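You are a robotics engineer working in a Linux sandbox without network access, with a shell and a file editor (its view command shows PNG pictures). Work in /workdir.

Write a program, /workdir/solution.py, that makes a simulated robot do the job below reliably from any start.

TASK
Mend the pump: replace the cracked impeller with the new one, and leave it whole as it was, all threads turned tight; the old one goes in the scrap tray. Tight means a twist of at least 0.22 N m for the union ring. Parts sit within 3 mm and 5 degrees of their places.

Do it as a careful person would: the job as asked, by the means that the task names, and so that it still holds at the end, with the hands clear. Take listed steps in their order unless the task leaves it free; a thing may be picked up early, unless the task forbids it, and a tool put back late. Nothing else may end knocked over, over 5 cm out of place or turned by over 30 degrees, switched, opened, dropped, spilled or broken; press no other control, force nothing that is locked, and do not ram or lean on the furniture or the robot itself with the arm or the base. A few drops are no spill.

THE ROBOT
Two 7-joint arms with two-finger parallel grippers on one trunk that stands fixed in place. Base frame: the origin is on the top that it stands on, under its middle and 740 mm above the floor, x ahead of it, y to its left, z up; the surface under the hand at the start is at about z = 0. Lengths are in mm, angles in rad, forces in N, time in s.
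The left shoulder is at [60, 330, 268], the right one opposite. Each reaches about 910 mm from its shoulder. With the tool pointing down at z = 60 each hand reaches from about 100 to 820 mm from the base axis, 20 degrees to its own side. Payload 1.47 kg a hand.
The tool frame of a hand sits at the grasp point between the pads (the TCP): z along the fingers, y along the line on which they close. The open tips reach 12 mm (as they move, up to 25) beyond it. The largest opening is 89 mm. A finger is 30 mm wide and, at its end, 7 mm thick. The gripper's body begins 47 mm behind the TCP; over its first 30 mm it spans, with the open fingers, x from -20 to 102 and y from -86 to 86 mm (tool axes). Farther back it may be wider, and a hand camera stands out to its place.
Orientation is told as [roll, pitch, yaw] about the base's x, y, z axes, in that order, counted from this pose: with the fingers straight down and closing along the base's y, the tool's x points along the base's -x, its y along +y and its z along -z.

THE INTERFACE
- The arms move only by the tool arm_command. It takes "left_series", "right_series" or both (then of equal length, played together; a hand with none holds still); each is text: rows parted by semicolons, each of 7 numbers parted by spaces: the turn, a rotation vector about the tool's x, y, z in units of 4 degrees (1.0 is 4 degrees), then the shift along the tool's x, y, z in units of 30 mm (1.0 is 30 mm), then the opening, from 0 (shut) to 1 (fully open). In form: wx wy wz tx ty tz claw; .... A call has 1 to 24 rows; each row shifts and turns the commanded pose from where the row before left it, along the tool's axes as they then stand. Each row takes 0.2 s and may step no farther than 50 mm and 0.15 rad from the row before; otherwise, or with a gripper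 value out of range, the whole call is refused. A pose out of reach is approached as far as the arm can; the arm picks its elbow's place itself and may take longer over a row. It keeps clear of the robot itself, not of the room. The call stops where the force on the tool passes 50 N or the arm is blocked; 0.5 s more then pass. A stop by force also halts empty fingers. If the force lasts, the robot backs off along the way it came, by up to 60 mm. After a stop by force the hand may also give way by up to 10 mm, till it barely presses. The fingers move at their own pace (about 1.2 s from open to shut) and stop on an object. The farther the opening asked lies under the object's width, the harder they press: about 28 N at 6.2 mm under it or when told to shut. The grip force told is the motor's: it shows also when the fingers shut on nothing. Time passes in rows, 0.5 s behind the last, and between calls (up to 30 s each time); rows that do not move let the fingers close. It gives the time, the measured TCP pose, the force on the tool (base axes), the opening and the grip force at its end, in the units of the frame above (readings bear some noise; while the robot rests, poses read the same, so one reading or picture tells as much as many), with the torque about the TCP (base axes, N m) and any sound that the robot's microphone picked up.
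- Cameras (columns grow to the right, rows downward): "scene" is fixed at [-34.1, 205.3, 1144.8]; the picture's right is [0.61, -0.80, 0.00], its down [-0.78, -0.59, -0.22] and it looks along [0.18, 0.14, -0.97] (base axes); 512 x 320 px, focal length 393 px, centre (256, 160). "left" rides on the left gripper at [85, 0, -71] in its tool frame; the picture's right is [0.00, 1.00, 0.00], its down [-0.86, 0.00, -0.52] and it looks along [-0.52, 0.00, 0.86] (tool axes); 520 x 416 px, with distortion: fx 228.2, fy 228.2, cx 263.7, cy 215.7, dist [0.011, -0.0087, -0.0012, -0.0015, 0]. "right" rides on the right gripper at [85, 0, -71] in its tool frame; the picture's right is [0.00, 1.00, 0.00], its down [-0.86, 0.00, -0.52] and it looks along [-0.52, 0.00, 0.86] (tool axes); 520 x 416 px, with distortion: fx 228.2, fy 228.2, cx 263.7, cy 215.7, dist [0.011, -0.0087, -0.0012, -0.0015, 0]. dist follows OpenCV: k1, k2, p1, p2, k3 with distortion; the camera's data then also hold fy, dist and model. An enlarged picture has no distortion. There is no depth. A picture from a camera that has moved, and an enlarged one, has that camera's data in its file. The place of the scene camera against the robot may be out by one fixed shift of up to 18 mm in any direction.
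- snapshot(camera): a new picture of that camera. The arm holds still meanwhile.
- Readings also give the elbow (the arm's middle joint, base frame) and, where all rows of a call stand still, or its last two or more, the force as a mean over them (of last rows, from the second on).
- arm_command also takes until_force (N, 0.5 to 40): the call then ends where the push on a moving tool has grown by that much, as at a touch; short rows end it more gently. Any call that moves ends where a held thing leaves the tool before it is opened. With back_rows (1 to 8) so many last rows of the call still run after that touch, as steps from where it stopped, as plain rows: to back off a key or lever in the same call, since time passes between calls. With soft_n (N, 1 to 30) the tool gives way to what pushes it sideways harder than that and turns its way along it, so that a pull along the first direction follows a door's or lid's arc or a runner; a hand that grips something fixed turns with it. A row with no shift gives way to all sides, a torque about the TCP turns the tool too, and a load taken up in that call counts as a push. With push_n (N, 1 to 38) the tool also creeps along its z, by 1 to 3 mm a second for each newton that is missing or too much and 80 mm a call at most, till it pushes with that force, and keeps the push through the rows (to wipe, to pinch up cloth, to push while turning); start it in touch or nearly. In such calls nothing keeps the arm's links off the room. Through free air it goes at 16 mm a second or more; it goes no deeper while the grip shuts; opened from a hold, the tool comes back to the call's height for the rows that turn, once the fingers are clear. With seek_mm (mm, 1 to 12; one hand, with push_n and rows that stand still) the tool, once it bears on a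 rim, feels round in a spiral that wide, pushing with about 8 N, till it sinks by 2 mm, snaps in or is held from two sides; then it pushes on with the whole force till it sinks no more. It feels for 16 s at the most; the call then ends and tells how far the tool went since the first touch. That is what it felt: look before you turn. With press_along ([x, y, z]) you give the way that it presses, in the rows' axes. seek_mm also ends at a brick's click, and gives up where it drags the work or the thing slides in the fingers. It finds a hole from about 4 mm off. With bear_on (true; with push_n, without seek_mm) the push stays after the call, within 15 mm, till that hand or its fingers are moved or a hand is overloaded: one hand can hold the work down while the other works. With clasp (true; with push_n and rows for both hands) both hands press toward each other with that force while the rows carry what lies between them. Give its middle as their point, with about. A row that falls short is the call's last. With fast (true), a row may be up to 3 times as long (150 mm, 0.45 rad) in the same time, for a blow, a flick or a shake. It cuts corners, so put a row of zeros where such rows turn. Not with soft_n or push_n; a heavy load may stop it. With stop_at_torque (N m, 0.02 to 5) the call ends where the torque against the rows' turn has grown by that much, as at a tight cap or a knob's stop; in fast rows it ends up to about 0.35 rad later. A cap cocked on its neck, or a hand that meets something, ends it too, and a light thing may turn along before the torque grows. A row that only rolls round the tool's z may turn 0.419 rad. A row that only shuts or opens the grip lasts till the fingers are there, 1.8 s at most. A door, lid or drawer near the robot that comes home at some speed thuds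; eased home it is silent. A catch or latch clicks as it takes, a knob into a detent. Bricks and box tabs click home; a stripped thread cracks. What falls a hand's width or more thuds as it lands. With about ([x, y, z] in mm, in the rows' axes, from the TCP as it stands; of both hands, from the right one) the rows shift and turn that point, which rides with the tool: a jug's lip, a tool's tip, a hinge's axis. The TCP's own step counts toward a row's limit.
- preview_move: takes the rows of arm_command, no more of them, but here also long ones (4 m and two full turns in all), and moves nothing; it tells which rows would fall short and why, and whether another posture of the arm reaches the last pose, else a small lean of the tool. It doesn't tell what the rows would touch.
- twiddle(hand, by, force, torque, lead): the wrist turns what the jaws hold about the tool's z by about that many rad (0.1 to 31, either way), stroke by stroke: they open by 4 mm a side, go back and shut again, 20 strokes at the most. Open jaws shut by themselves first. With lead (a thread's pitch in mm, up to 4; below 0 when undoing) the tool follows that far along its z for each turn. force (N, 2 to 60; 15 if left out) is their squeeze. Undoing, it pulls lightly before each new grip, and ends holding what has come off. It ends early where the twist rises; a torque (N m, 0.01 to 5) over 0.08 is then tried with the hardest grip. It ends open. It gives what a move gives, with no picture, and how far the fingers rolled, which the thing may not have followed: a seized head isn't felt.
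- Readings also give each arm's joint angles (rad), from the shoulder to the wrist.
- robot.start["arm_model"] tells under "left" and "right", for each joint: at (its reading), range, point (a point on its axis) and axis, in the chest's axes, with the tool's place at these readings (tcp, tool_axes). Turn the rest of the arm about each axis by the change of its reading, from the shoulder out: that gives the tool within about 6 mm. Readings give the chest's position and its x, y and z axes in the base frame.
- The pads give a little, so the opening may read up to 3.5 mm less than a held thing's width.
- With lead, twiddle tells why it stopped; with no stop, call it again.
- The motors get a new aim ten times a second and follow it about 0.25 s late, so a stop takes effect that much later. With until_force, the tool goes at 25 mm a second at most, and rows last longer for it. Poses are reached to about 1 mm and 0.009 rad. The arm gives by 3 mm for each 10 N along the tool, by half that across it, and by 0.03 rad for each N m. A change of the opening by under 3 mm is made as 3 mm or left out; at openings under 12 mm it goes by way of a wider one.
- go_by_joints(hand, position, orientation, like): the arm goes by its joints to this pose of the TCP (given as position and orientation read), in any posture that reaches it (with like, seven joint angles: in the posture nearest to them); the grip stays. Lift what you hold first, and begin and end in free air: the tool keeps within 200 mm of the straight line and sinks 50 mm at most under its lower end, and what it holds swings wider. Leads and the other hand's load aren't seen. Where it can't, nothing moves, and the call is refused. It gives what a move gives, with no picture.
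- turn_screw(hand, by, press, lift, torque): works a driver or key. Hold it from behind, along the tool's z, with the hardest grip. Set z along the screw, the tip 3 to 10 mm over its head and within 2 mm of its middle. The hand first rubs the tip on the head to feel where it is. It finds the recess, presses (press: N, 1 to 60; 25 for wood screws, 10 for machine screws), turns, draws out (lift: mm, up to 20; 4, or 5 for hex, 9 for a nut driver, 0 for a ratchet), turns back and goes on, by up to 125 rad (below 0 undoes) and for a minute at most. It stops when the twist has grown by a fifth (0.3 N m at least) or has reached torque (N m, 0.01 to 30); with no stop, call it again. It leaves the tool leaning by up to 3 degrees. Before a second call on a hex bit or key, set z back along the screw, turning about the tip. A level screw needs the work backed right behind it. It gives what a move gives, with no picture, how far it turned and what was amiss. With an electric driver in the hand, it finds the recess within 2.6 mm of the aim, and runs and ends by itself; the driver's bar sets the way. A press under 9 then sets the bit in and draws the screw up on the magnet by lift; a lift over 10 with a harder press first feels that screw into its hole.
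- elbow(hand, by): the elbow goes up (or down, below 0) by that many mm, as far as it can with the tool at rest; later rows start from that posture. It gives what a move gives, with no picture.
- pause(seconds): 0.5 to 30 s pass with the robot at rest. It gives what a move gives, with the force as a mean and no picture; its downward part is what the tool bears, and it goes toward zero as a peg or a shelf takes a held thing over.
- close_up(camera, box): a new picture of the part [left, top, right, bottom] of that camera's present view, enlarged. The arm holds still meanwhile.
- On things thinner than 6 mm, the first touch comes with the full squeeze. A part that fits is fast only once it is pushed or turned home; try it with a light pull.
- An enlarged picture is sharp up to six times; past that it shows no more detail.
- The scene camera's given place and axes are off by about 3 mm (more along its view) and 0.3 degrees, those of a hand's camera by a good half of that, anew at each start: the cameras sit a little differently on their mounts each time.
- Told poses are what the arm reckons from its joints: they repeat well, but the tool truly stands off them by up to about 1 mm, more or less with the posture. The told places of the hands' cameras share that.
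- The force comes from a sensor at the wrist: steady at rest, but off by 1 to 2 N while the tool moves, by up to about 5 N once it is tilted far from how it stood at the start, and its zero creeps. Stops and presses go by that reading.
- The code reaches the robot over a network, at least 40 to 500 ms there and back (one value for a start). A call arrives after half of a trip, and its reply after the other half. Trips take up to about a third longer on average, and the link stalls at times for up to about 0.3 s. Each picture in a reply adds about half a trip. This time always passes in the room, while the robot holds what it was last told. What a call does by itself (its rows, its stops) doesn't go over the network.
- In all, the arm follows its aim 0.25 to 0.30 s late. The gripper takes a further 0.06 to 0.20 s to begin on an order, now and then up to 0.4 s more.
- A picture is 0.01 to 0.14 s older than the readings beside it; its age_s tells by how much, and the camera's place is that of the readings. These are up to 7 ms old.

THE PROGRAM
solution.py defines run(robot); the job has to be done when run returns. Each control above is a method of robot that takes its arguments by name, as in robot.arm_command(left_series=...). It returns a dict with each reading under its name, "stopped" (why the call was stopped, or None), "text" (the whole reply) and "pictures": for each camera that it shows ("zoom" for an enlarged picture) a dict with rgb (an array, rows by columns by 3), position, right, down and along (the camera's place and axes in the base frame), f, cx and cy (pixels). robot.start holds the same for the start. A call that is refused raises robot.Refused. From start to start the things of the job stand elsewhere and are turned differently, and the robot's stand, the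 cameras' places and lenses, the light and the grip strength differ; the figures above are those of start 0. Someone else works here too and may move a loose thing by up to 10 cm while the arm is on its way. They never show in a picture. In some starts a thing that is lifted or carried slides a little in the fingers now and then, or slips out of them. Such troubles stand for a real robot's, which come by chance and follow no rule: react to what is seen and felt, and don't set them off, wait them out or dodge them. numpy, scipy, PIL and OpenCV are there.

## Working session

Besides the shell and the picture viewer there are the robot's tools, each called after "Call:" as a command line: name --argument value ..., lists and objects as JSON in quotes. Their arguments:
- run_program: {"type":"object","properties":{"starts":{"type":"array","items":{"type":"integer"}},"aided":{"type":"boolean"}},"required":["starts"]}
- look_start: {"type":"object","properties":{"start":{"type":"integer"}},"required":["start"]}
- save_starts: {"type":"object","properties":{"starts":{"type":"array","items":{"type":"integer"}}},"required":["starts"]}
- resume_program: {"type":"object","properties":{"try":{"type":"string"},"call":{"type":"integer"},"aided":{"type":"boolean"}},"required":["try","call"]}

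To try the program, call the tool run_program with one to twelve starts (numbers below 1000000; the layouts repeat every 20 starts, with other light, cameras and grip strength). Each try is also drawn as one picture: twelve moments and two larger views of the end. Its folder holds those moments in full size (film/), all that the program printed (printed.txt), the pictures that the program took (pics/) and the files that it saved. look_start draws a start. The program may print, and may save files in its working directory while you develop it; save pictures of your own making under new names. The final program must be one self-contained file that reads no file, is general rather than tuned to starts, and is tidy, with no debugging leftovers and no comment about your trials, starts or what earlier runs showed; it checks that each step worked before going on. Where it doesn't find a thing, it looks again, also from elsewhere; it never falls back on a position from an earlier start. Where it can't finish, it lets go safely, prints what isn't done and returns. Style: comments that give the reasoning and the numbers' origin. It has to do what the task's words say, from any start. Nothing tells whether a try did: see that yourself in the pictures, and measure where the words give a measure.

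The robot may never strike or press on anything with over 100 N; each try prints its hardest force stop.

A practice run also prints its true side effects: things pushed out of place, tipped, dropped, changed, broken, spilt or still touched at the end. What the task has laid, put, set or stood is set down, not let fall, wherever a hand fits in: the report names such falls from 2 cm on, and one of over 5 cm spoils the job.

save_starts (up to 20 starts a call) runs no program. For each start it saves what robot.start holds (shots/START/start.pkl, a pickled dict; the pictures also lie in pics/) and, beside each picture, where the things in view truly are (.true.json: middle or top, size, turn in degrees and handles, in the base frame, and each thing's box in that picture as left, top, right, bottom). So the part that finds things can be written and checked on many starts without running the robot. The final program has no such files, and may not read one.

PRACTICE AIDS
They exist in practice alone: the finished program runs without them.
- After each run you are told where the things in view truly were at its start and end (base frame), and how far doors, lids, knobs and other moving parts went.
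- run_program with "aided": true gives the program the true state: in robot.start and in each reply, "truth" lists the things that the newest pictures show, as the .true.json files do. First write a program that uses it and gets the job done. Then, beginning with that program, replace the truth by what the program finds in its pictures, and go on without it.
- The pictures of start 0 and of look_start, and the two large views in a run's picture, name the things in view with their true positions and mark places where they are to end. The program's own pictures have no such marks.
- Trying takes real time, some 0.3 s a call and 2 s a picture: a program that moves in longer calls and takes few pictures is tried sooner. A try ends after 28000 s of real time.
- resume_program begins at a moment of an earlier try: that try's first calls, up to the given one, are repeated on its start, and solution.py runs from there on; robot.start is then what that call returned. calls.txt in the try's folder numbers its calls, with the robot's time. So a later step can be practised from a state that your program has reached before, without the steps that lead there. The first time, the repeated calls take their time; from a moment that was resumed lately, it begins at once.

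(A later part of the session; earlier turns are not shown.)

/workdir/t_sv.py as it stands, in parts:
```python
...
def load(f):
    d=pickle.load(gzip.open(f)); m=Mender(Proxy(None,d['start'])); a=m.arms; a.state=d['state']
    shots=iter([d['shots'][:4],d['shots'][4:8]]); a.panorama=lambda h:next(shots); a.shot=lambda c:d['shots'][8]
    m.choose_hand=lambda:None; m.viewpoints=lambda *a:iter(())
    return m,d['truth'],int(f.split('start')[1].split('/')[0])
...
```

View /workdir/runs/058_start130/film.png

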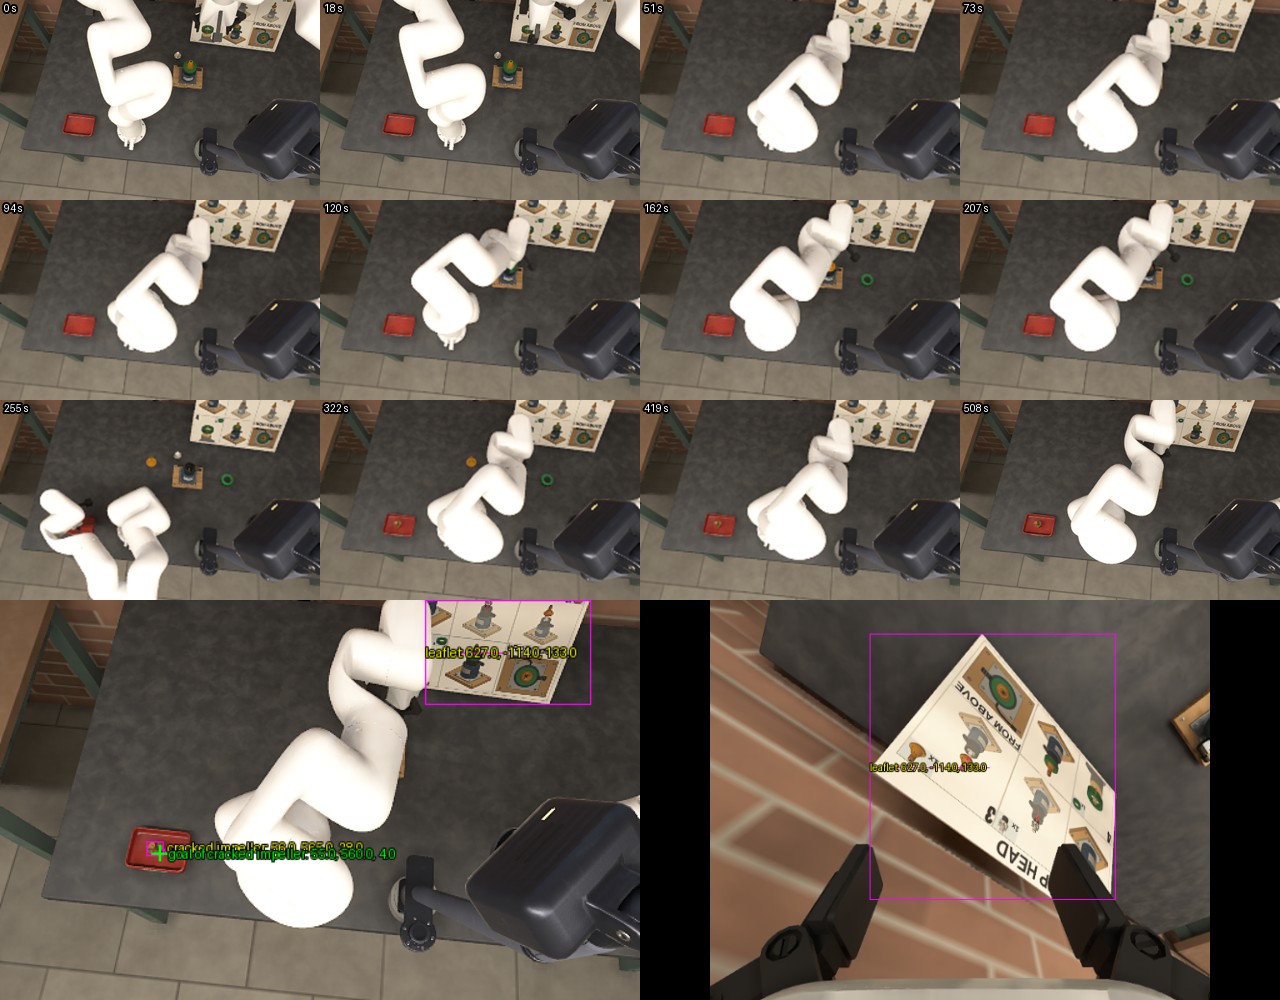

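```bash
cd /workdir && ls runs/058_start130 runs/058_start130/film; ls runs/058_start130/pics | tail -5; python - <<'E'
import json,glob
f=sorted(glob.glob('shots/0/pics/*.true.json'))
for x in f:
    d=json.load(open(x)); print(x); print(json.dumps(d)[:1800])
    break
E
sed -n 1,60p src/p5_parts.py | grep -n "cover" ; grep -n "def new_parts" -A32 src/p5_parts.py
```

```text
runs/058_start130:
calls.txt
film
film.png
pics
printed.txt
solution.py

runs/058_start130/film:
00_0s.png
01_18s.png
02_51s.png
03_73s.png
04_94s.png
05_120s.png
06_162s.png
07_207s.png
08_255s.png
09_322s.png
10_419s.png
11_508s.png
196_zoom.png
244_zoom.json
244_zoom.png
277_zoom.json
277_zoom.png
shots/0/pics/000_left.true.json
{"time_s": 0.0, "things": [{"name": "new impeller", "centre": [235.0, 33.0, 24.0], "size": [32.0, 32.0, 48.0], "yaw": -63.0, "tilt": 0, "foot_top_z": [0.0, 48.0], "box": [3, 46, 37, 69]}, {"name": "pump cover", "centre": [340.0, 150.0, 133.0], "size": [47.0, 47.0, 54.0], "yaw": -90.0, "tilt": 0, "foot_top_z": [106.0, 160.0], "box": [48, 119, 82, 141]}, {"name": "union ring", "centre": [340.0, 150.0, 111.0], "size": [58.0, 58.0, 18.0], "yaw": -90.0, "tilt": 0, "foot_top_z": [102.0, 120.0], "box": [52, 109, 97, 148]}, {"name": "scrap", "top": [55.0, 610.0, 4.0], "size": [124.0, 84.0], "yaw": -91.0}, {"name": "leaflet", "centre": [601.0, 59.0, 133.0], "size": [420.0, 193.0, 265.0], "yaw": -108.0, "tilt": 0, "foot_top_z": [0.0, 265.0], "box": [-11, 169, 196, 338]}]}
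58:        """What each pixel adds to the worth of a silhouette that covers it."""
225:def new_parts():
226-    impeller = [[(16, 21.3), (16, 23.8)], [(14, 23), (14, 31)], [(7, 23), (7, 47), (6, 48)]]
227-    cover = [[(18, 0), (18, 5)], [(23.5, 5), (23.5, 8.5)], [(15.5, 8), (11, 24)], [(7.4, 24), (7.4, 50), (6, 54)]]
228-    ring, rotor = [[(29, 0), (29, 17), (28, 18)]], [(11.5, 0), (11.5, 21.3)]
229-    # The usual handles keep the fingertips 2 to 3 mm above the bench, the cover's cone and the impeller's vanes.
230-    stem_disc_rotor = [(34, 47, 14), (21, 24, 32), (2, 18, 23)]
231-    return (Part('union ring', 'green', ring, [(3, 17, 58)], 102, (90, 180), hole=[(24, 0), (16, 18)]),
232-            Part('cover', 'brass', cover, [(28, 50, 14.7), (5, 8.5, 47)], 106, (51, 111)),
233-            Part('cracked impeller', 'brass', impeller, stem_disc_rotor, 78, (76, 111), rotor),
234-            Part('new impeller', 'white', impeller, stem_disc_rotor, 78, (76, 111), rotor))
```

```bash
cd /workdir && tail -3 runs/058_start130/calls.txt | cut -c1-200; python - <<'E'
import pickle,glob
for d in sorted(glob.glob('runs/057*')):
    o=[]
    for f in sorted(glob.glob(d+'/k*.pkl')):
        p=pickle.load(open(f,'rb'))
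        if p['part']=='cover' and p['truth']: o.append((p['truth']['yaw'],p['truth']['tilt']))
    print(d,o)
E
cat > solution.py <<'E'
import numpy as np
def run(robot):
    r = robot.arm_command(left_series='; '.join(['0 0 0 -0.3 0 -0.5 1'] * 4))
    r = robot.close_up(camera='left', box=[170, 90, 350, 234])
    r = robot.snapshot(camera='left')
    for t in r.get('truth', []): print(t)
E
```

```text
314 503.2 s arm_command
315 507.4 s arm_command
316 508.3 s arm_command
runs/057_start121 [(90.0, 0)]
runs/057_start208 [(91.0, 0)]
runs/057_start212 [(91.0, 0)]
runs/057_start215 [(150.0, 0), (154.0, 0), (154.0, 0), (154.0, 0), (154.0, 0), (154.0, 0), (154.0, 0)]
runs/057_start217 [(-105.0, 0)]
runs/057_start253 [(166.0, 0)]
```

Call:
resume_program --try "058_start130" --call 316 --aided true

```text
start 130: the program ran to its end; ended at 510 s after 3 calls; force stops 0; side effects: none; picture: runs/059_start130/film.png
truly, at the start (base frame, mm): new impeller middle [442.0, 156.0, 24.0], turned 7.0 degrees; pump cover middle [340.0, 100.0, 133.0], turned -90.0 degrees; union ring middle [340.0, 100.0, 111.0], turned -90.0 degrees; scrap top [55.0, 560.0, 4.0], turned -91.0 degrees
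truly, at the end (base frame, mm): pump cover middle [340.0, 100.0, 133.0], turned -90.0 degrees; union ring middle [340.0, 100.0, 111.0], turned -90.0 degrees; cracked impeller middle [56.0, 565.0, 28.0], turned -14.0 degrees; scrap top [55.0, 560.0, 4.0], turned -91.0 degrees; leaflet middle [627.0, -114.0, 133.0], turned -93.0 degrees
{'name': 'new impeller', 'centre': [340.0, 100.0, 102.0], 'size': [32.0, 32.0, 48.0], 'yaw': -7.0, 'tilt': 1, 'foot_top_z': [78.0, 126.0]}
{'name': 'pump cover', 'centre': [340.0, 100.0, 133.0], 'size': [47.0, 47.0, 54.0], 'yaw': -90.0, 'tilt': 0, 'foot_top_z': [106.0, 160.0]}
{'name': 'union ring', 'centre': [340.0, 100.0, 111.0], 'size': [58.0, 58.0, 18.0], 'yaw': -90.0, 'tilt': 0, 'foot_top_z': [102.0, 120.0]}
{'name': 'cracked impeller', 'centre': [56.0, 565.0, 28.0], 'size': [32.0, 32.0, 48.0], 'yaw': -14.0, 'tilt': 0, 'foot_top_z': [4.0, 52.0]}
{'name': 'scrap', 'top': [55.0, 560.0, 4.0], 'size': [124.0, 84.0], 'yaw': -91.0}
{'name': 'leaflet', 'centre': [627.0, -114.0, 133.0], 'size': [420.0, 193.0, 265.0], 'yaw': -93.0, 'tilt': 0, 'foot_top_z': [0.0, 265.0]}
```

```bash
cd /workdir && cp final_v3.py solution.py && cmp solution.py runs/058_start130/solution.py
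```

```text
(no output)
```

Call:
run_program --starts '[140,141,142,143,144,145,146,147,148,149]'

```text
start 140: the program ran to its end; ended at 509 s after 343 calls; force stops 0; side effects: none; picture: runs/060_start140/film.png
truly, at the start (base frame, mm): new impeller middle [235.0, 33.0, 24.0], turned -63.0 degrees; pump cover middle [340.0, 150.0, 133.0], turned -90.0 degrees; union ring middle [340.0, 150.0, 111.0], turned -90.0 degrees; scrap top [55.0, 610.0, 4.0], turned -91.0 degrees
truly, at the end (base frame, mm): pump cover middle [341.0, 150.0, 133.0], turned -90.0 degrees; union ring middle [340.0, 150.0, 111.0], turned -90.0 degrees; cracked impeller middle [53.0, 612.0, 28.0], turned 9.0 degrees; scrap top [55.0, 610.0, 4.0], turned -91.0 degrees; leaflet middle [601.0, 59.0, 133.0], turned -108.0 degrees
The cracked impeller has slipped out of the fingers.
The pump is mended and the cracked impeller is in the scrap tray.

start 141: the program ran to its end; ended at 512 s after 322 calls; force stops 0; side effects: none; picture: runs/060_start141/film.png
truly, at the start (base frame, mm): pump cover middle [113.0, -99.0, 133.0], turned 135.0 degrees; union ring middle [113.0, -99.0, 111.0], turned 135.0 degrees; scrap top [640.0, -222.0, 4.0], turned 134.0 degrees; scrap tray middle [640.0, -222.0, 12.0], turned 134.0 degrees
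truly, at the end (base frame, mm): new impeller middle [113.0, -99.0, 102.0], turned 144.0 degrees; pump cover middle [113.0, -99.0, 133.0], turned 135.0 degrees; union ring middle [113.0, -99.0, 111.0], turned 135.0 degrees; cracked impeller middle [643.0, -226.0, 28.0], turned 40.0 degrees; scrap top [640.0, -222.0, 4.0], turned 134.0 degrees; leaflet middle [-236.0, -93.0, 133.0], turned 120.0 degrees
The pump is mended and the cracked impeller is in the scrap tray.

start 142: the program ran to its end; ended at 662 s after 379 calls; force stops 0; side effects: none; picture: runs/060_start142/film.png
truly, at the start (base frame, mm): new impeller middle [163.0, 258.0, 24.0], turned -104.0 degrees; pump cover middle [110.0, 150.0, 133.0], turned 90.0 degrees; union ring middle [110.0, 150.0, 111.0], turned 90.0 degrees; scrap top [395.0, -310.0, 4.0], turned 89.0 degrees
truly, at the end (base frame, mm): new impeller middle [110.0, 150.0, 102.0], turned 2.0 degrees; pump cover middle [110.0, 150.0, 133.0], turned 90.0 degrees; union ring middle [110.0, 150.0, 111.0], turned 94.0 degrees; leaflet middle [-146.0, 346.0, 133.0], turned 101.0 degrees
The pump is mended and the cracked impeller is in the scrap tray.

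start 143: the program ran to its end; ended at 572 s after 316 calls; force stops 0; side effects: none; picture: runs/060_start143/film.png
truly, at the start (base frame, mm): new impeller middle [394.0, -24.0, 24.0], turned 93.0 degrees; pump cover middle [340.0, 100.0, 133.0], turned -90.0 degrees; union ring middle [340.0, 100.0, 111.0], turned -90.0 degrees; scrap top [55.0, 560.0, 4.0], turned -91.0 degrees; leaflet middle [630.0, -79.0, 133.0], turned -86.0 degrees
truly, at the end (base frame, mm): pump cover middle [341.0, 99.0, 133.0], turned -90.0 degrees; union ring middle [340.0, 100.0, 111.0], turned -91.0 degrees; cracked impeller middle [57.0, 561.0, 28.0], turned -1.0 degrees; scrap top [55.0, 560.0, 4.0], turned -91.0 degrees; leaflet middle [630.0, -79.0, 133.0], turned -86.0 degrees
The pump is mended and the cracked impeller is in the scrap tray.

start 144: the program ran to its end; ended at 575 s after 357 calls; force stops 0; side effects: none; picture: runs/060_start144/film.png
truly, at the start (base frame, mm): new impeller middle [172.0, 267.0, 24.0], turned 60.0 degrees; pump cover middle [260.0, 300.0, 133.0], turned 90.0 degrees; union ring middle [260.0, 300.0, 111.0], turned 90.0 degrees; scrap top [545.0, -160.0, 4.0], turned 89.0 degrees; leaflet middle [60.0, 633.0, 133.0], turned 88.0 degrees
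truly, at the end (base frame, mm): new impeller middle [260.0, 300.0, 102.0], turned 74.0 degrees; pump cover middle [260.0, 301.0, 133.0], turned 90.0 degrees; union ring middle [260.0, 300.0, 111.0], turned 87.0 degrees; cracked impeller middle [547.0, -161.0, 28.0], turned 12.0 degrees; scrap top [545.0, -160.0, 4.0], turned 89.0 degrees; leaflet middle [60.0, 633.0, 133.0], turned 88.0 degrees
The pump is mended and the cracked impeller is in the scrap tray.

start 145: the program ran to its end; ended at 532 s after 321 calls; force stops 0; side effects: none; picture: runs/060_start145/film.png
truly, at the start (base frame, mm): new impeller middle [363.0, -20.0, 24.0], turned 130.0 degrees; pump cover middle [340.0, 100.0, 133.0], turned -90.0 degrees; union ring middle [340.0, 100.0, 111.0], turned -90.0 degrees; scrap top [55.0, 560.0, 4.0], turned -91.0 degrees; leaflet middle [558.0, -186.0, 133.0], turned -90.0 degrees
truly, at the end (base frame, mm): union ring middle [340.0, 100.0, 111.0], turned -96.0 degrees; cracked impeller middle [56.0, 560.0, 28.0], turned -47.0 degrees; scrap top [55.0, 560.0, 4.0], turned -91.0 degrees; leaflet middle [558.0, -186.0, 133.0], turned -90.0 degrees
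The pump is mended and the cracked impeller is in the scrap tray.

start 146: the program ran to its end; ended at 498 s after 324 calls; force stops 0; side effects: none; picture: runs/060_start146/film.png
truly, at the start (base frame, mm): new impeller middle [66.0, 67.0, 24.0], turned -27.0 degrees; pump cover middle [113.0, -99.0, 133.0], turned 135.0 degrees; union ring middle [113.0, -99.0, 111.0], turned 135.0 degrees; scrap top [640.0, -222.0, 4.0], turned 134.0 degrees
truly, at the end (base frame, mm): new impeller middle [113.0, -99.0, 102.0], turned -27.0 degrees; pump cover middle [113.0, -99.0, 133.0], turned 135.0 degrees; union ring middle [113.0, -99.0, 111.0], turned 136.0 degrees; cracked impeller middle [642.0, -225.0, 28.0], turned 43.0 degrees; scrap top [640.0, -222.0, 4.0], turned 134.0 degrees; leaflet middle [-261.0, -65.0, 133.0], turned 123.0 degrees
The pump is mended and the cracked impeller is in the scrap tray.

start 147: the program ran to its end; ended at 490 s after 329 calls; force stops 0; side effects: none; picture: runs/060_start147/film.png
truly, at the start (base frame, mm): new impeller middle [140.0, -76.0, 24.0], turned -44.0 degrees; pump cover middle [290.0, 50.0, 133.0], turned -90.0 degrees; union ring middle [290.0, 50.0, 111.0], turned -90.0 degrees; scrap top [5.0, 510.0, 4.0], turned -91.0 degrees; leaflet middle [535.0, -128.0, 133.0], turned -105.0 degrees
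truly, at the end (base frame, mm): pump cover middle [290.0, 50.0, 133.0], turned -90.0 degrees; union ring middle [290.0, 50.0, 111.0], turned -84.0 degrees; cracked impeller middle [-1.0, 537.0, 28.0], turned 13.0 degrees; scrap top [5.0, 510.0, 4.0], turned -91.0 degrees; leaflet middle [535.0, -128.0, 133.0], turned -105.0 degrees
The pump is mended and the cracked impeller is in the scrap tray.

start 148: the program ran to its end; ended at 586 s after 373 calls; force stops 0; side effects: none; picture: runs/060_start148/film.png
truly, at the start (base frame, mm): new impeller middle [138.0, 224.0, 24.0], turned -130.0 degrees; pump cover middle [10.0, 150.0, 133.0], turned 90.0 degrees; union ring middle [10.0, 150.0, 111.0], turned 90.0 degrees; scrap top [295.0, -310.0, 4.0], turned 89.0 degrees
truly, at the end (base frame, mm): pump cover middle [10.0, 150.0, 133.0], turned 90.0 degrees; union ring middle [10.0, 150.0, 111.0], turned 82.0 degrees; cracked impeller middle [295.0, -313.0, 28.0], turned -15.0 degrees; scrap top [295.0, -310.0, 4.0], turned 89.0 degrees; leaflet middle [-223.0, 332.0, 133.0], turned 108.0 degrees
The pump is mended and the cracked impeller is in the scrap tray.

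start 149: the program ran to its end; ended at 535 s after 324 calls; force stops 0; side effects: none; picture: runs/060_start149/film.png
truly, at the start (base frame, mm): new impeller middle [235.0, -154.0, 24.0], turned -92.0 degrees; pump cover middle [290.0, 50.0, 133.0], turned -90.0 degrees; union ring middle [290.0, 50.0, 111.0], turned -90.0 degrees; scrap top [5.0, 510.0, 4.0], turned -91.0 degrees; leaflet middle [473.0, -163.0, 133.0], turned -96.0 degrees
truly, at the end (base frame, mm): pump cover middle [290.0, 50.0, 133.0], turned -75.0 degrees; union ring middle [290.0, 50.0, 111.0], turned -98.0 degrees; cracked impeller middle [-3.0, 537.0, 28.0], turned -16.0 degrees; scrap top [5.0, 510.0, 4.0], turned -91.0 degrees; leaflet middle [473.0, -163.0, 133.0], turned -96.0 degrees
The pump is mended and the cracked impeller is in the scrap tray.
```

View /workdir/runs/060_start142/film.png

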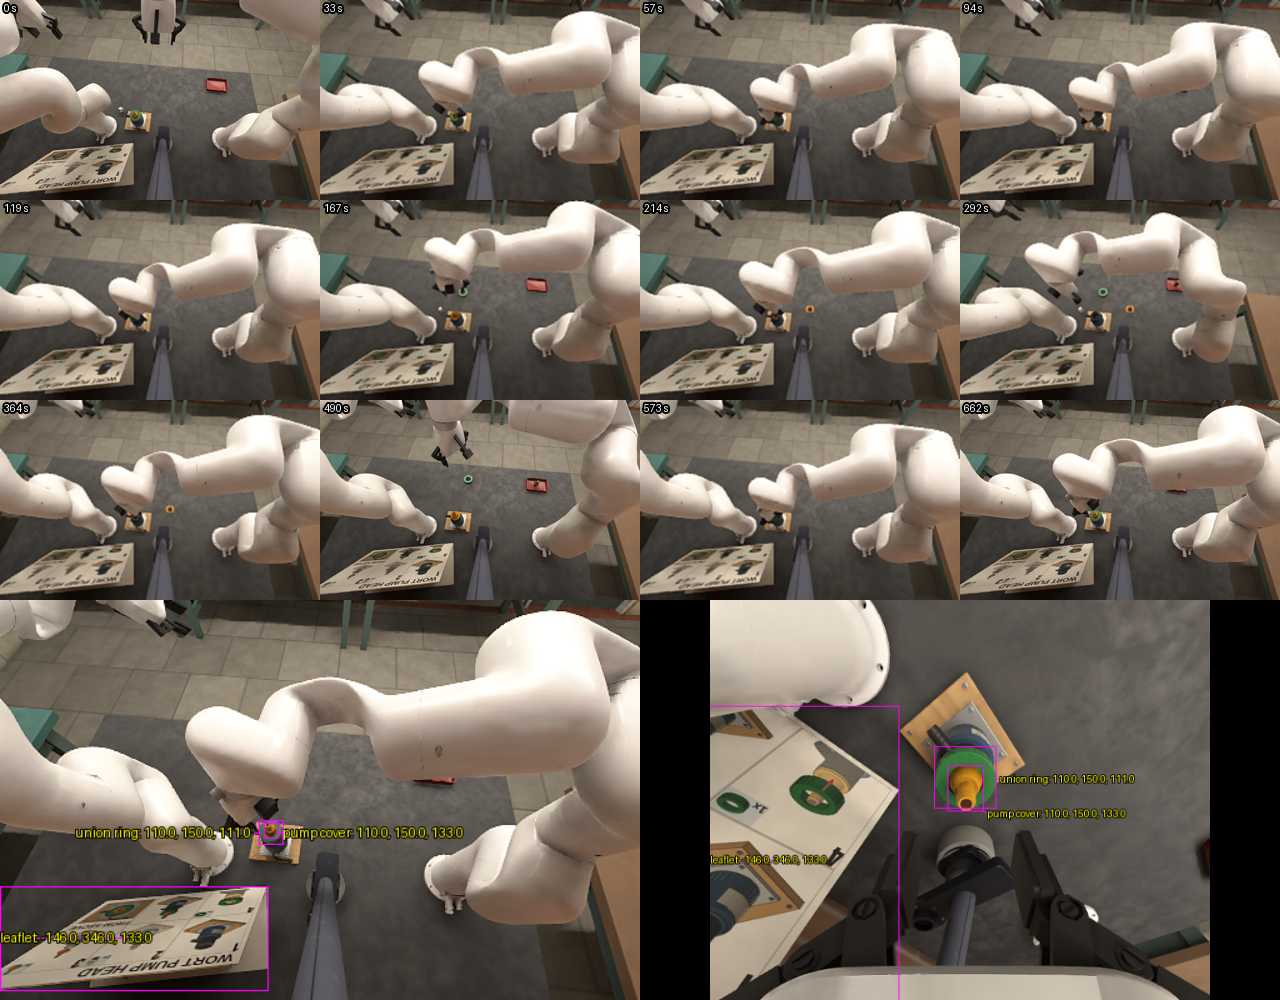

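```bash
cd /workdir && cat > x_peek.py <<'E'
def run(robot):
    for hand in ('left', 'right'):
        robot.arm_command(**{hand + '_series': '; '.join(['0 0 0 -0.2 0 -0.5 1'] * 4)})
    seen = {}
    for turn in range(2):
        for camera in ('left', 'right', 'scene'):
            for t in robot.snapshot(camera=camera).get('truth', []):
                seen[t['name']] = (t.get('centre'), t.get('tilt'))
        if all(n in seen for n in ('pump cover', 'cracked impeller', 'new impeller')):
            break
        for hand in ('left', 'right'):
            s = -1 if robot.start[hand + '_joint angles'][6] > 0 else 1
            robot.arm_command(**{hand + '_series': '; '.join([f'0 0 {5 * s} 0 0 0 1'] * 7)})
    print(seen)
E
cp x_peek.py solution.py
```

```text
(no output)
```

Call:
resume_program --try "060_start145" --call 321 --aided true

```text
start 145: the program ran to its end; ended at 536 s after 5 calls; force stops 0; side effects: none; picture: runs/061_start145/film.png
truly, at the start (base frame, mm): new impeller middle [363.0, -20.0, 24.0], turned 130.0 degrees; pump cover middle [340.0, 100.0, 133.0], turned -90.0 degrees; union ring middle [340.0, 100.0, 111.0], turned -90.0 degrees; scrap top [55.0, 560.0, 4.0], turned -91.0 degrees; leaflet middle [558.0, -186.0, 133.0], turned -90.0 degrees
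truly, at the end (base frame, mm): pump cover middle [339.0, 100.0, 133.0], turned -90.0 degrees; union ring middle [340.0, 100.0, 111.0], turned -96.0 degrees; cracked impeller middle [56.0, 560.0, 28.0], turned -47.0 degrees; scrap top [55.0, 560.0, 4.0], turned -91.0 degrees; leaflet middle [558.0, -186.0, 133.0], turned -90.0 degrees
{'new impeller': ([340.0, 100.0, 102.0], 0), 'pump cover': ([339.0, 100.0, 133.0], 0), 'union ring': ([340.0, 100.0, 111.0], 0), 'cracked impeller': ([56.0, 560.0, 28.0], 0), 'scrap': (None, None), 'leaflet': ([558.0, -186.0, 133.0], 0)}
```

Call:
resume_program --try "060_start142" --call 379 --aided true

```text
start 142: the program ran to its end; ended at 667 s after 5 calls; force stops 0; side effects: none; picture: runs/062_start142/film.png
truly, at the start (base frame, mm): new impeller middle [163.0, 258.0, 24.0], turned -104.0 degrees; pump cover middle [110.0, 150.0, 133.0], turned 90.0 degrees; union ring middle [110.0, 150.0, 111.0], turned 90.0 degrees; scrap top [395.0, -310.0, 4.0], turned 89.0 degrees
truly, at the end (base frame, mm): pump cover middle [110.0, 150.0, 133.0], turned 90.0 degrees; union ring middle [110.0, 150.0, 111.0], turned 94.0 degrees; cracked impeller middle [398.0, -305.0, 28.0], turned 17.0 degrees; scrap top [395.0, -310.0, 4.0], turned 89.0 degrees; leaflet middle [-146.0, 346.0, 133.0], turned 101.0 degrees
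{'new impeller': ([110.0, 150.0, 102.0], 0), 'pump cover': ([110.0, 150.0, 133.0], 0), 'union ring': ([110.0, 150.0, 111.0], 0), 'scrap': (None, None), 'leaflet': ([-146.0, 346.0, 133.0], 0), 'cracked impeller': ([398.0, -305.0, 28.0], 0)}
```

```bash
cd /workdir && cp final_v3.py solution.py && cat src/p2_kin.py src/p5_parts.py
```

```text
# ------------------------------------------------------------------ the robot's shape

# Link vectors of the arm at zero joint angles, from robot.start["arm_model"]. The left
# arm is the mirror image of the right one.
UPPER_ARM = np.array([52.5, 0.0, 293.0])
FOREARM = np.array([-77.5, 0.0, 342.5])
WRIST = np.array([-76.0, 0.0, 246.8])

# The links as balls, fitted to pictures of the arm: link, x, y, z, radius. Link 7 is the
# hand, in the tool's axes; its last six balls are the fingers, here shut.
BALLS = np.array([
    (0, 0, 0, -250, 63), (0, 0, 0, -185, 52), (0, 0, 0, -120, 52), (0, -75, 0, -230, 32),
    (1, 0, 0, -60, 54), (1, 0, -5, 0, 58),
    (2, 0, 72, 0, 58), (2, 0, 66, 60, 56), (2, 0, 40, 120, 58), (2, 0, 0, 175, 54),
    (3, 20, 0, 240, 56), (3, 52, 0, 293, 52),
    (4, 0, -72, 0, 50), (4, -40, -82, 55, 44), (4, -75, -66, 105, 46), (4, -77, -5, 105, 52),
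    (4, -77, 0, 160, 46),
    (5, 0, 0, -135, 44), (5, 0, -45, -90, 36), (5, 0, -70, -45, 34), (5, 0, -60, 0, 40),
    (6, 0, 0, 0, 46), (6, -76, 0, -10, 46), (6, -76, 0, 40, 45), (6, -76, 0, 90, 42),
    (7, 0, 0, -115, 42), (7, 0, 26, -78, 33), (7, 0, -26, -78, 33),
    (7, 55, 0, -98, 18), (7, 86, 0, -74, 23),
    (7, 0, 30, -52, 22), (7, 0, -30, -52, 22), (7, 0, 12, -22, 17), (7, 0, -12, -22, 17),
    (7, 0, 3, 6, 15), (7, 0, -3, 6, 15)], float)
LINK = BALLS[:, 0].astype(int)
RADIUS = BALLS[:, 4]
FINGERS = np.arange(len(BALLS)) >= len(BALLS) - 6
ELBOW_BALL, WRIST_BALL = 11, 21
COLUMN = LINK <= 1                          # the part of an arm that cannot be moved aside
# The trunk: a round foot, a neck, a plate that juts out over the foot, and a mast that leans back and bears a box.
TRUNK = np.array([(*xy, 12, 19) for xy in 30 * circle(14)] + [(0, 0, 48, 40), (-80, 0, 92, 38), (-140, 0, 830, 110)]
                 + [(x, y, 90, 16) for x in range(-34, 70, 20) for y in (-11, 11)]
                 + [(-0.24 * h, 0, 100 + h, 22) for h in range(15, 680, 35)], float)


class Chain:
    """Kinematics of one arm, for many postures at once."""

    def __init__(self, hand, start):
        model = start['arm_model'][hand]
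        self.shoulder = np.array(start['chest position']) + model['point'][0]
        self.range = np.array(model['range'])
        self.side = 1 if hand == 'left' else -1
        self.signs = np.array([-self.side, 1] * 3 + [-self.side])

    def frames(self, q):
        """Axes (..., 8, 3, 3) and origins (..., 8, 3) of the links; the last is the tool."""
        q = np.asarray(q) * self.signs + [0, 0, 0, 0, 0, 0, np.pi]
        axes = [np.broadcast_to(np.eye(3), q.shape[:-1] + (3, 3))]
        for i in range(7):
            axes.append(axes[-1] @ (ry if i % 2 else rz)(q[..., i]))
        elbow = self.shoulder + axes[3] @ UPPER_ARM
        wrist = elbow + axes[4] @ FOREARM
        origins = [np.broadcast_to(self.shoulder, elbow.shape)] * 4 + [elbow, wrist, wrist, wrist + axes[6] @ WRIST]
        return np.stack(axes, -3), np.stack(origins, -2)

    def tool(self, q):
        axes, origins = self.frames(q)
        return origins[..., 7, :], axes[..., 7, :, :]

    def balls(self, q, opening):
        local = BALLS[:, 1:4] * [1, -self.side, 1]
        spread = np.array([0.38, 0.38, 0.5, 0.5, 0.5, 0.5]) * opening
        local[FINGERS, 1] += np.sign(local[FINGERS, 1]) * spread
        axes, origins = self.frames(q)
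        return origins[..., LINK, :] + np.einsum('...bij,bj->...bi', axes[..., LINK, :, :], local)

    def elbow_lift(self, balls):
        """Above 0 where the elbow is high, or well over the line from shoulder to wrist. Asked for an
        elbow that hangs lower, go_by_joints may swing the arm into quite another posture."""
        elbow, wrist = (balls[..., i, :] - self.shoulder for i in (ELBOW_BALL, WRIST_BALL))
        line = wrist[..., 2] * (elbow * wrist).sum(-1) / (wrist * wrist).sum(-1)
        return elbow[..., 2] - np.minimum(line + 40, 235)

    def postures(self, place, axes, count=36):
        """All postures for a tool pose, with the last joint at count angles round its circle.
        That angle fixes the wrist's centre, hence the elbow's bend; the rest has four branches."""
        q7 = wrap((np.arange(count) + 0.5) * 2 * np.pi / count)
        r6 = axes @ rz(-q7 - np.pi)
        back = np.einsum('nji,nj->ni', r6, self.shoulder - (place - r6 @ WRIST))
        a, b = np.linalg.norm(UPPER_ARM), np.linalg.norm(FOREARM)
        with np.errstate(invalid='ignore', divide='ignore'):
            q4 = (np.arccos(((back ** 2).sum(1) - a * a - b * b) / (2 * a * b))
                  + math.atan2(UPPER_ARM[0], UPPER_ARM[2]) - math.atan2(FOREARM[0], FOREARM[2]))
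            v = -(ry(-q4) @ UPPER_ARM + FOREARM)
            first = np.arcsin(-back[:, 1] / v[:, 0])
            found = []
            for q5 in (first, np.pi - first):
                q6 = np.arctan2(v[:, 0] * np.cos(q5), v[:, 2]) - np.arctan2(back[:, 0], back[:, 2])
                r3 = r6 @ ry(-q6) @ rz(-q5) @ ry(-q4)
                for s in (1, -1):
                    found.append(np.stack([np.arctan2(s * r3[:, 1, 2], s * r3[:, 0, 2]), s * np.arccos(r3[:, 2, 2]),
                                           np.arctan2(s * r3[:, 2, 1], -s * r3[:, 2, 0]), q4, q5, q6, q7], -1))
            q = wrap(np.concatenate(found)) * self.signs
            # Bending the wrist the other way (joint 6 below 0) would take swinging the tool up on the way there.
            return q[((q > self.range[:, 0]) & (q < self.range[:, 1])).all(1) & (q[:, 5] > 0)]

    def follow(self, q, shift=(0, 0, 0), turn=(0, 0, 0), steps=5):
        """The postures (..., steps, 7) that arm_command goes through for a straight move: it
        takes the smallest joint motion, so even a plain roll of the tool swings the elbow."""
        q, way = np.array(q, float), []
        twist = np.concatenate([np.divide(shift, 1000), turn])[:, None] / (3 * steps)
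        for i in range(3 * steps):
            axes, origins = self.frames(q)
            pivots = np.stack([axes[..., j + 1, :, 1 if j % 2 else 2] * self.signs[j] for j in range(7)], -2)
            rates = np.concatenate([np.cross(pivots, origins[..., 7:, :] - origins[..., 1:, :]) / 1000, pivots], -1)
            normal = np.swapaxes(rates, -1, -2) @ rates + 1e-5 * np.eye(6)
            q = q + (rates @ np.linalg.inv(normal) @ twist)[..., 0]
            if i % 3 == 2:
                way.append(q)
        return np.stack(way, -2)




# ------------------------------------------------------------------ the parts

FINGER_HALF, FINGER_THICK = 15, 7   # half of a finger's width; its thickness at the tip
PAD_GIVE = 3.5                      # by so much the opening may read other than a held thing's width


def square_to(axis):
    """Two directions at right angles to an axis and to each other."""
    across = unit(np.cross(axis, [0.6, 0.8, 0] if abs(axis[2]) > 0.5 else UP))
    return np.array([across, np.cross(axis, across)])


class Part:
    """A loose part. All are round: outline lists the coloured pieces as (radius, height) pairs, counted
    from the part's foot, as measured in close pictures. Its pose is its foot's place and its axis."""

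    def __init__(self, name, colour, outline, handles, seat, rests, rotor=(), hole=()):
        self.name, self.colour, self.outline, self.rotor, self.hole = name, colour, outline, rotor, hole
        self.handles = handles  # where fingers can take it: (from height, to height, width); the first is the usual one
        self.seat = seat        # its foot's height in the whole pump
        self.rests = np.radians(rests)      # its tilt in each way in which it can lie on the bench
        self.pieces = outline + [rotor] * bool(rotor)
        self.radius, self.height = np.concatenate(outline).max(0)
        self.tips = 21 if hole else 25      # how far past the TCP the fingertips reach when they hold it
        self.grip = handles[0][0] + self.tips       # the TCP's height over its foot
        self.width = handles[0][2]
        self.play = 15 if hole else 20      # by which the jaws are opened wider than what they are to take
        self.opening = self.width + self.play
        self.squeeze = self.width - 12      # the opening to ask for, so that the jaws press with their full force
        self.likely = 0.64 if colour == 'white' else 0.72     # the least match of its outline with pictures of it
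        self.place = None       # where it was last seen, out of the pump and the hands
        self.standing = True    # whether it is thought to stand there upright on the bench
        self.posture = None     # the arm's posture when it was set down there
        self.top = None         # the TCP's height with the fingertips on it in the whole pump

    def lowest(self, foot, axis):
        radius, height = np.concatenate(self.pieces).T
        return foot[2] + (height * axis[2] - radius * math.hypot(*axis[:2])).min()

    def girth(self, height):
        """Its greatest radius within 2.5 mm of each of these heights."""
        return np.max([np.interp(height + step, *np.transpose(piece)[::-1], left=0, right=0)
                       for piece in self.pieces for step in (-2.5, 0, 2.5)], 0)

    def likeness(self, view):
        """How far each pixel has the part's colour, from 0 to 1."""
        red, green, blue = cv2.split(cv2.GaussianBlur(view.rgb, (0, 0), 0.7))
        if self.colour == 'green':
            return np.clip(((green - np.maximum(red, blue)) / (view.light + 10) - 0.03) / 0.08, 0, 1)
        if self.colour == 'brass':
            return np.clip(((red - blue) / (view.light + 10) - 0.2) / 0.2, 0, 1) * (abs(view.hue - 32) < 18)
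        bench = np.median(view.light[view.shown & (view.sat < 0.15)]) if (view.shown & (view.sat < 0.15)).any() else 255
        return np.clip((view.light / bench - 1.1) / 0.25, 0, 1) * (view.sat < 0.27)

    def gain(self, view):
        """What each pixel adds to the worth of a silhouette that covers it."""
        likeness = self.likeness(view)
        gain = 2 * likeness - 1
        if self.colour == 'brass':          # highlights on it are as pale as the pump's wooden board
            gain = np.minimum(gain, np.clip((view.sat - 0.5) / 0.12, 0.1, 1))
        if self.colour == 'white':
            # In shade, white is hardly lighter than the bench, so the outline's edges count most:
            # the sum of a field's divergence over the silhouette is its flux through the outline.
            rows, columns = np.gradient(np.log(cv2.GaussianBlur(view.light, (0, 0), 1.0) + 10))
            size = np.hypot(rows, columns) + 0.03
            gain = likeness - 0.3 - 25 * (np.gradient(rows / size, axis=0) + np.gradient(columns / size, axis=1))
        return np.float32(gain * view.shown)

    def silhouette(self, view, foot, axis):
        rim = circle(32) @ square_to(axis)

        def fill(*pieces):
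            mask = np.zeros(view.shown.shape, np.uint8)
            for piece in pieces:
                uv = view.pixels(np.concatenate([foot + z * axis + r * rim for r, z in piece]))[0]
                cv2.fillConvexPoly(mask, cv2.convexHull(np.int32(uv.clip(-2000, 2000) * 16)), 255, cv2.LINE_AA, 4)
            return mask
        mask = fill(*self.outline)
        if self.hole:                       # one sees through the ring where one sees through both of its ends
            mask = cv2.subtract(mask, np.minimum(fill(self.hole[:1]), fill(self.hole[1:])))
        if self.rotor and (view.eye - foot) @ axis < self.rotor[1][1]:
            mask = cv2.subtract(mask, fill(self.rotor))
        return mask * np.float32(1 / 255)

    def fit(self, views, pose, groups, tries=1):
        """Fit the numbers of pose(numbers) -> (foot, axis) to pictures, beginning at the best guess in each
        of the most promising groups. Gives that pose and its overlap with the pictures (1 is perfect)."""
        gains = [self.gain(view) for view in views]

        def loss(numbers):
            return -sum(np.vdot(self.silhouette(view, *pose(numbers)), gain) for view, gain in zip(views, gains))

        def refine(numbers, step):
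            simplex = numbers + step * np.vstack([0 * numbers, np.eye(len(numbers))])
            return optimize.minimize(loss, numbers, method='Nelder-Mead', options={
                'initial_simplex': simplex, 'xatol': 0.08 * step, 'fatol': np.inf, 'maxfev': 250}).x
        guesses = sorted((min(group, key=loss) for group in groups), key=loss)
        best = min((refine(np.array(numbers, float), 4) for numbers in guesses[:tries]), key=loss)
        foot, axis = pose(refine(best, 1))
        both = either = 0
        for view in views:
            mask, likeness = self.silhouette(view, foot, axis) * view.shown, self.likeness(view) * view.shown
            reach = int(8 * view.f / np.linalg.norm(foot - view.eye)) + 1
            both += np.minimum(mask, likeness).sum()
            either += np.maximum(mask, likeness * cv2.dilate(mask, np.ones((2 * reach + 1,) * 2))).sum()
        return foot, axis, both / (either + 1)

    def contrast(self, views, foot, axis):
        """The share of its outline in the pictures along which its own colour ends and another begins."""
        edge = length = 0
        for view in views:
            mask, blur = self.silhouette(view, foot, axis), 1.2 * view.f / np.linalg.norm(foot - view.eye)
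            rim = (cv2.morphologyEx(np.uint8(mask > 0.5), cv2.MORPH_GRADIENT, np.ones((3, 3))) > 0) & view.shown
            looks = np.dstack([np.log(view.rgb + 15), self.likeness(view)])
            inside, outside = (cv2.GaussianBlur(looks * side[..., None], (0, 0), blur)[rim]
                               / cv2.GaussianBlur(side, (0, 0), blur)[rim, None] for side in (mask, 1 - mask))
            edge += ((abs(inside - outside)[:, :3].max(1) / 0.3).clip(0, 1) * (2 * inside[:, 3]).clip(0, 1)).sum()
            length += rim.sum()
        return edge / (length + 50)

    def locate(self, views, around, floor, borne):
        """Foot and axis of the part, as it lies on a floor or is borne by something else, from pictures of a
        place taken from several sides; and how well they match those pictures, from 0 to 1."""
        middle = np.concatenate(self.outline)[:, 1].mean()
        grid = at(around, floor) + np.mgrid[-60:61:4, -60:61:4, 8:(70 if floor else 46):4].reshape(3, -1).T
        score = 0
        for view in views:
            blur = 0.6 * self.radius * view.f / np.linalg.norm(around - view.eye)
            spot = (self.likeness(view) if self.colour == 'white' else self.gain(view).clip(0)) * view.shown
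            # A spot of the part's size counts, a wider area of its colour does not.
            value, shown = view.sample(cv2.GaussianBlur(spot, (0, 0), blur) - 0.7 * cv2.blur(spot, (int(8 * blur),) * 2), grid)
            score = score + np.sqrt(value.clip(0) * shown)
        centre = grid[score.argmax()]

        # The numbers are its middle's place, its lowest point's height, which may seem up to 10 mm under the
        # floor, and its axis as a vector of 30 mm, so that all weigh alike.
        def propped(numbers):
            axis = unit(numbers[3:])
            foot = at(numbers, 0) - middle * axis
            return foot + (floor - 10 + abs(numbers[2] - floor + 10) - self.lowest(foot, axis)) * UP, axis

        def resting(tilt):      # on the floor itself only its place and its heading are free
            return lambda numbers: propped(np.append(at(numbers, floor), rz(numbers[2] / 30) @ ry(tilt) @ UP))

        def guess(axis):
            return np.append(at(centre, max(floor, self.lowest(centre - middle * axis, axis))), 30 * axis)

        def headings(tilt):
            return np.linspace(0, 2 * np.pi, 1 + round(12 * np.sin(tilt)), endpoint=False)
        groups = [[guess(rz(turn) @ ry(tilt) @ UP) for turn in headings(tilt)]
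                  for tilt in np.radians([0, 25, 51, 76, 111, 145, 180])]
        fits = [self.fit(views, propped, groups, tries=5), self.fit(views, resting(0.0), [[at(centre, 0)]])]
        starts = (centre, fits[1][0])
        fits += [self.fit(views, resting(tilt), [[at(xy, 30 * turn) for xy in starts] for turn in headings(tilt)], tries=6)
                 for tilt in self.rests]
        free, *rested = [(foot, axis, (overlap + self.contrast(views, foot, axis)) / 2) for foot, axis, overlap in fits]
        # Few pictures leave the tilt in doubt, so it is taken to be propped up only where that fits clearly better.
        rested = max(rested, key=lambda fit: fit[2])
        return free if free[2] > rested[2] + 0.04 and borne(self, *free[:2]) else rested

    def hold(self, foot, axis, handle, axes, floor):
        """The TCP's place at which fingers with these axes get most of a handle between their pads, clear of the
        floor and the part's wider pieces; how good that hold is, from 0 to 1; and its width. With no handle, they
        take the part by the two ends that they meet first, and reach no farther than they must."""
        if handle:
            held, width = foot + np.linspace(*handle[:2], 12)[:, None] * axis, handle[2]
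        else:
            rims = np.concatenate([foot + z * axis + r * circle(32) @ square_to(axis) for r, z in np.concatenate(self.pieces)])
            held = rims[np.argsort(rims @ axes[:, 1])[[0, -1]]]
            width = np.ptp(held @ axes[:, 1])
        places = held.mean(0) - np.mgrid[-25:26, 0:1, 0:30].reshape(3, -1).T @ axes.T
        local = (held - places[:, None]) @ axes
        cover = (np.minimum(FINGER_HALF + 2 - abs(local[..., 0]), self.tips - local[..., 2]) / 6).clip(0, 1)
        pad = self.tips * UP - np.mgrid[-FINGER_HALF:FINGER_HALF + 1:5, 0:1, 0:50:4].reshape(3, -1).T
        finger = places[:, None] + pad @ axes.T
        clear = finger[..., 2] - abs(axes[2, 1]) * ((width + self.play) / 2 + FINGER_THICK) > floor + 1.5
        if handle:
            height = (finger - foot) @ axis
            out, girth = np.linalg.norm(finger - foot - height[..., None] * axis, axis=-1), self.girth(height)
            clear &= (girth < width / 2 + 0.5) | (np.hypot(out, width / 2) > girth + 2.5)
            worth = cover.mean(1)
        else:
            worth = cover.min(1) - 0.002 * abs(local[..., 2].max(1) - 15)      # jaws this wide end 21 mm past the TCP
        worth = worth * clear.all(1) - 0.002 * abs(local[..., 0].mean(1))
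        return places[worth.argmax()], worth.max(), width

    def grips(self, foot, axis, floor):
        """Ways to take it however it lies: (worth, TCP, tool axes, width, how it is then put down). The jaws close
        across its axis, so that the hand can right it. In a corner only its ends may be free; it then stays as it lies."""
        heading, tilt = math.atan2(axis[1], axis[0]), math.acos(axis[2])
        lying = abs(axis[2]) < 0.9
        for side, lean in itertools.product((0, np.pi), np.radians(range(-75, 76, 15))):
            for handle, roll in itertools.product(self.handles, [0, -20, 20, -35, 35] if lying else [0, -30, 30, -60, 60, 90]):
                axes = Rotation.from_rotvec(math.radians(roll) * axis).as_matrix() @ down(heading + side, lean)
                place, hold, width = self.hold(foot, axis, handle, axes, floor)
                if hold > 0.2:
                    righted = self.righted(axes.T @ (foot - place), axes.T @ axis)
                    worth = min(hold, 0.6) - 0.6 * max(righted[0], 0.1) + 0.3 * axes[2, 2] ** 2 - 0.25 * (width > self.width)
                    yield worth, place, axes, width, righted
            for skew in np.radians([0, -12, 12] if lying and not self.hole else []):
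                axes = down(heading + side + np.pi / 2 + skew, lean)
                place, hold, width = self.hold(foot, axis, None, axes, floor)
                if hold > 0.8:
                    as_it_lies = tilt, lean, place[2] - self.lowest(foot, axis)
                    yield 0.3 * axes[2, 2] ** 2 - 0.6 - abs(skew), place, axes, width, as_it_lies

    def righted(self, foot, axis):
        """For the part held in this pose (tool's axes): how it is put on the bench with the hand clear of that.
        Best is so nearly upright that it settles on its foot; else it is laid as it will lie still, for a
        second turn. Gives the tilt that is left, the hand's lean and the TCP's height."""
        hand = np.vstack([BALLS[(LINK == 7) & ~FINGERS, 1:] + [0, 0, 0, 14],
                          [(x, 0, self.tips, 1) for x in (-FINGER_HALF, FINGER_HALF)]])
        choices = []
        for lean in np.radians(np.arange(-84, 85, 2)):
            axes = down(0.0, lean)
            rest, tilt = -self.lowest(axes @ foot, axes @ axis), math.acos(np.clip(axes[2] @ axis, -1, 1))
            fall = max(0, (hand[:, 3] - hand[:, :3] @ axes[2]).max() - rest)
            topples = tilt > 0.8 * math.atan2(self.radius, self.height) and abs(tilt - self.rests).min() > 0.04
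            choices.append((fall, topples, tilt, lean, rest + fall))
        return min(choices)[2:]


def new_parts():
    impeller = [[(16, 21.3), (16, 23.8)], [(14, 23), (14, 31)], [(7, 23), (7, 47), (6, 48)]]
    cover = [[(18, 0), (18, 5)], [(23.5, 5), (23.5, 8.5)], [(15.5, 8), (11, 24)], [(7.4, 24), (7.4, 50), (6, 54)]]
    ring, rotor = [[(29, 0), (29, 17), (28, 18)]], [(11.5, 0), (11.5, 21.3)]
    # The usual handles keep the fingertips 2 to 3 mm above the bench, the cover's cone and the impeller's vanes.
    stem_disc_rotor = [(34, 47, 14), (21, 24, 32), (2, 18, 23)]
    return (Part('union ring', 'green', ring, [(3, 17, 58)], 102, (90, 180), hole=[(24, 0), (16, 18)]),
            Part('cover', 'brass', cover, [(28, 50, 14.7), (5, 8.5, 47)], 106, (51, 111)),
            Part('cracked impeller', 'brass', impeller, stem_disc_rotor, 78, (76, 111), rotor),
            Part('new impeller', 'white', impeller, stem_disc_rotor, 78, (76, 111), rotor))
```

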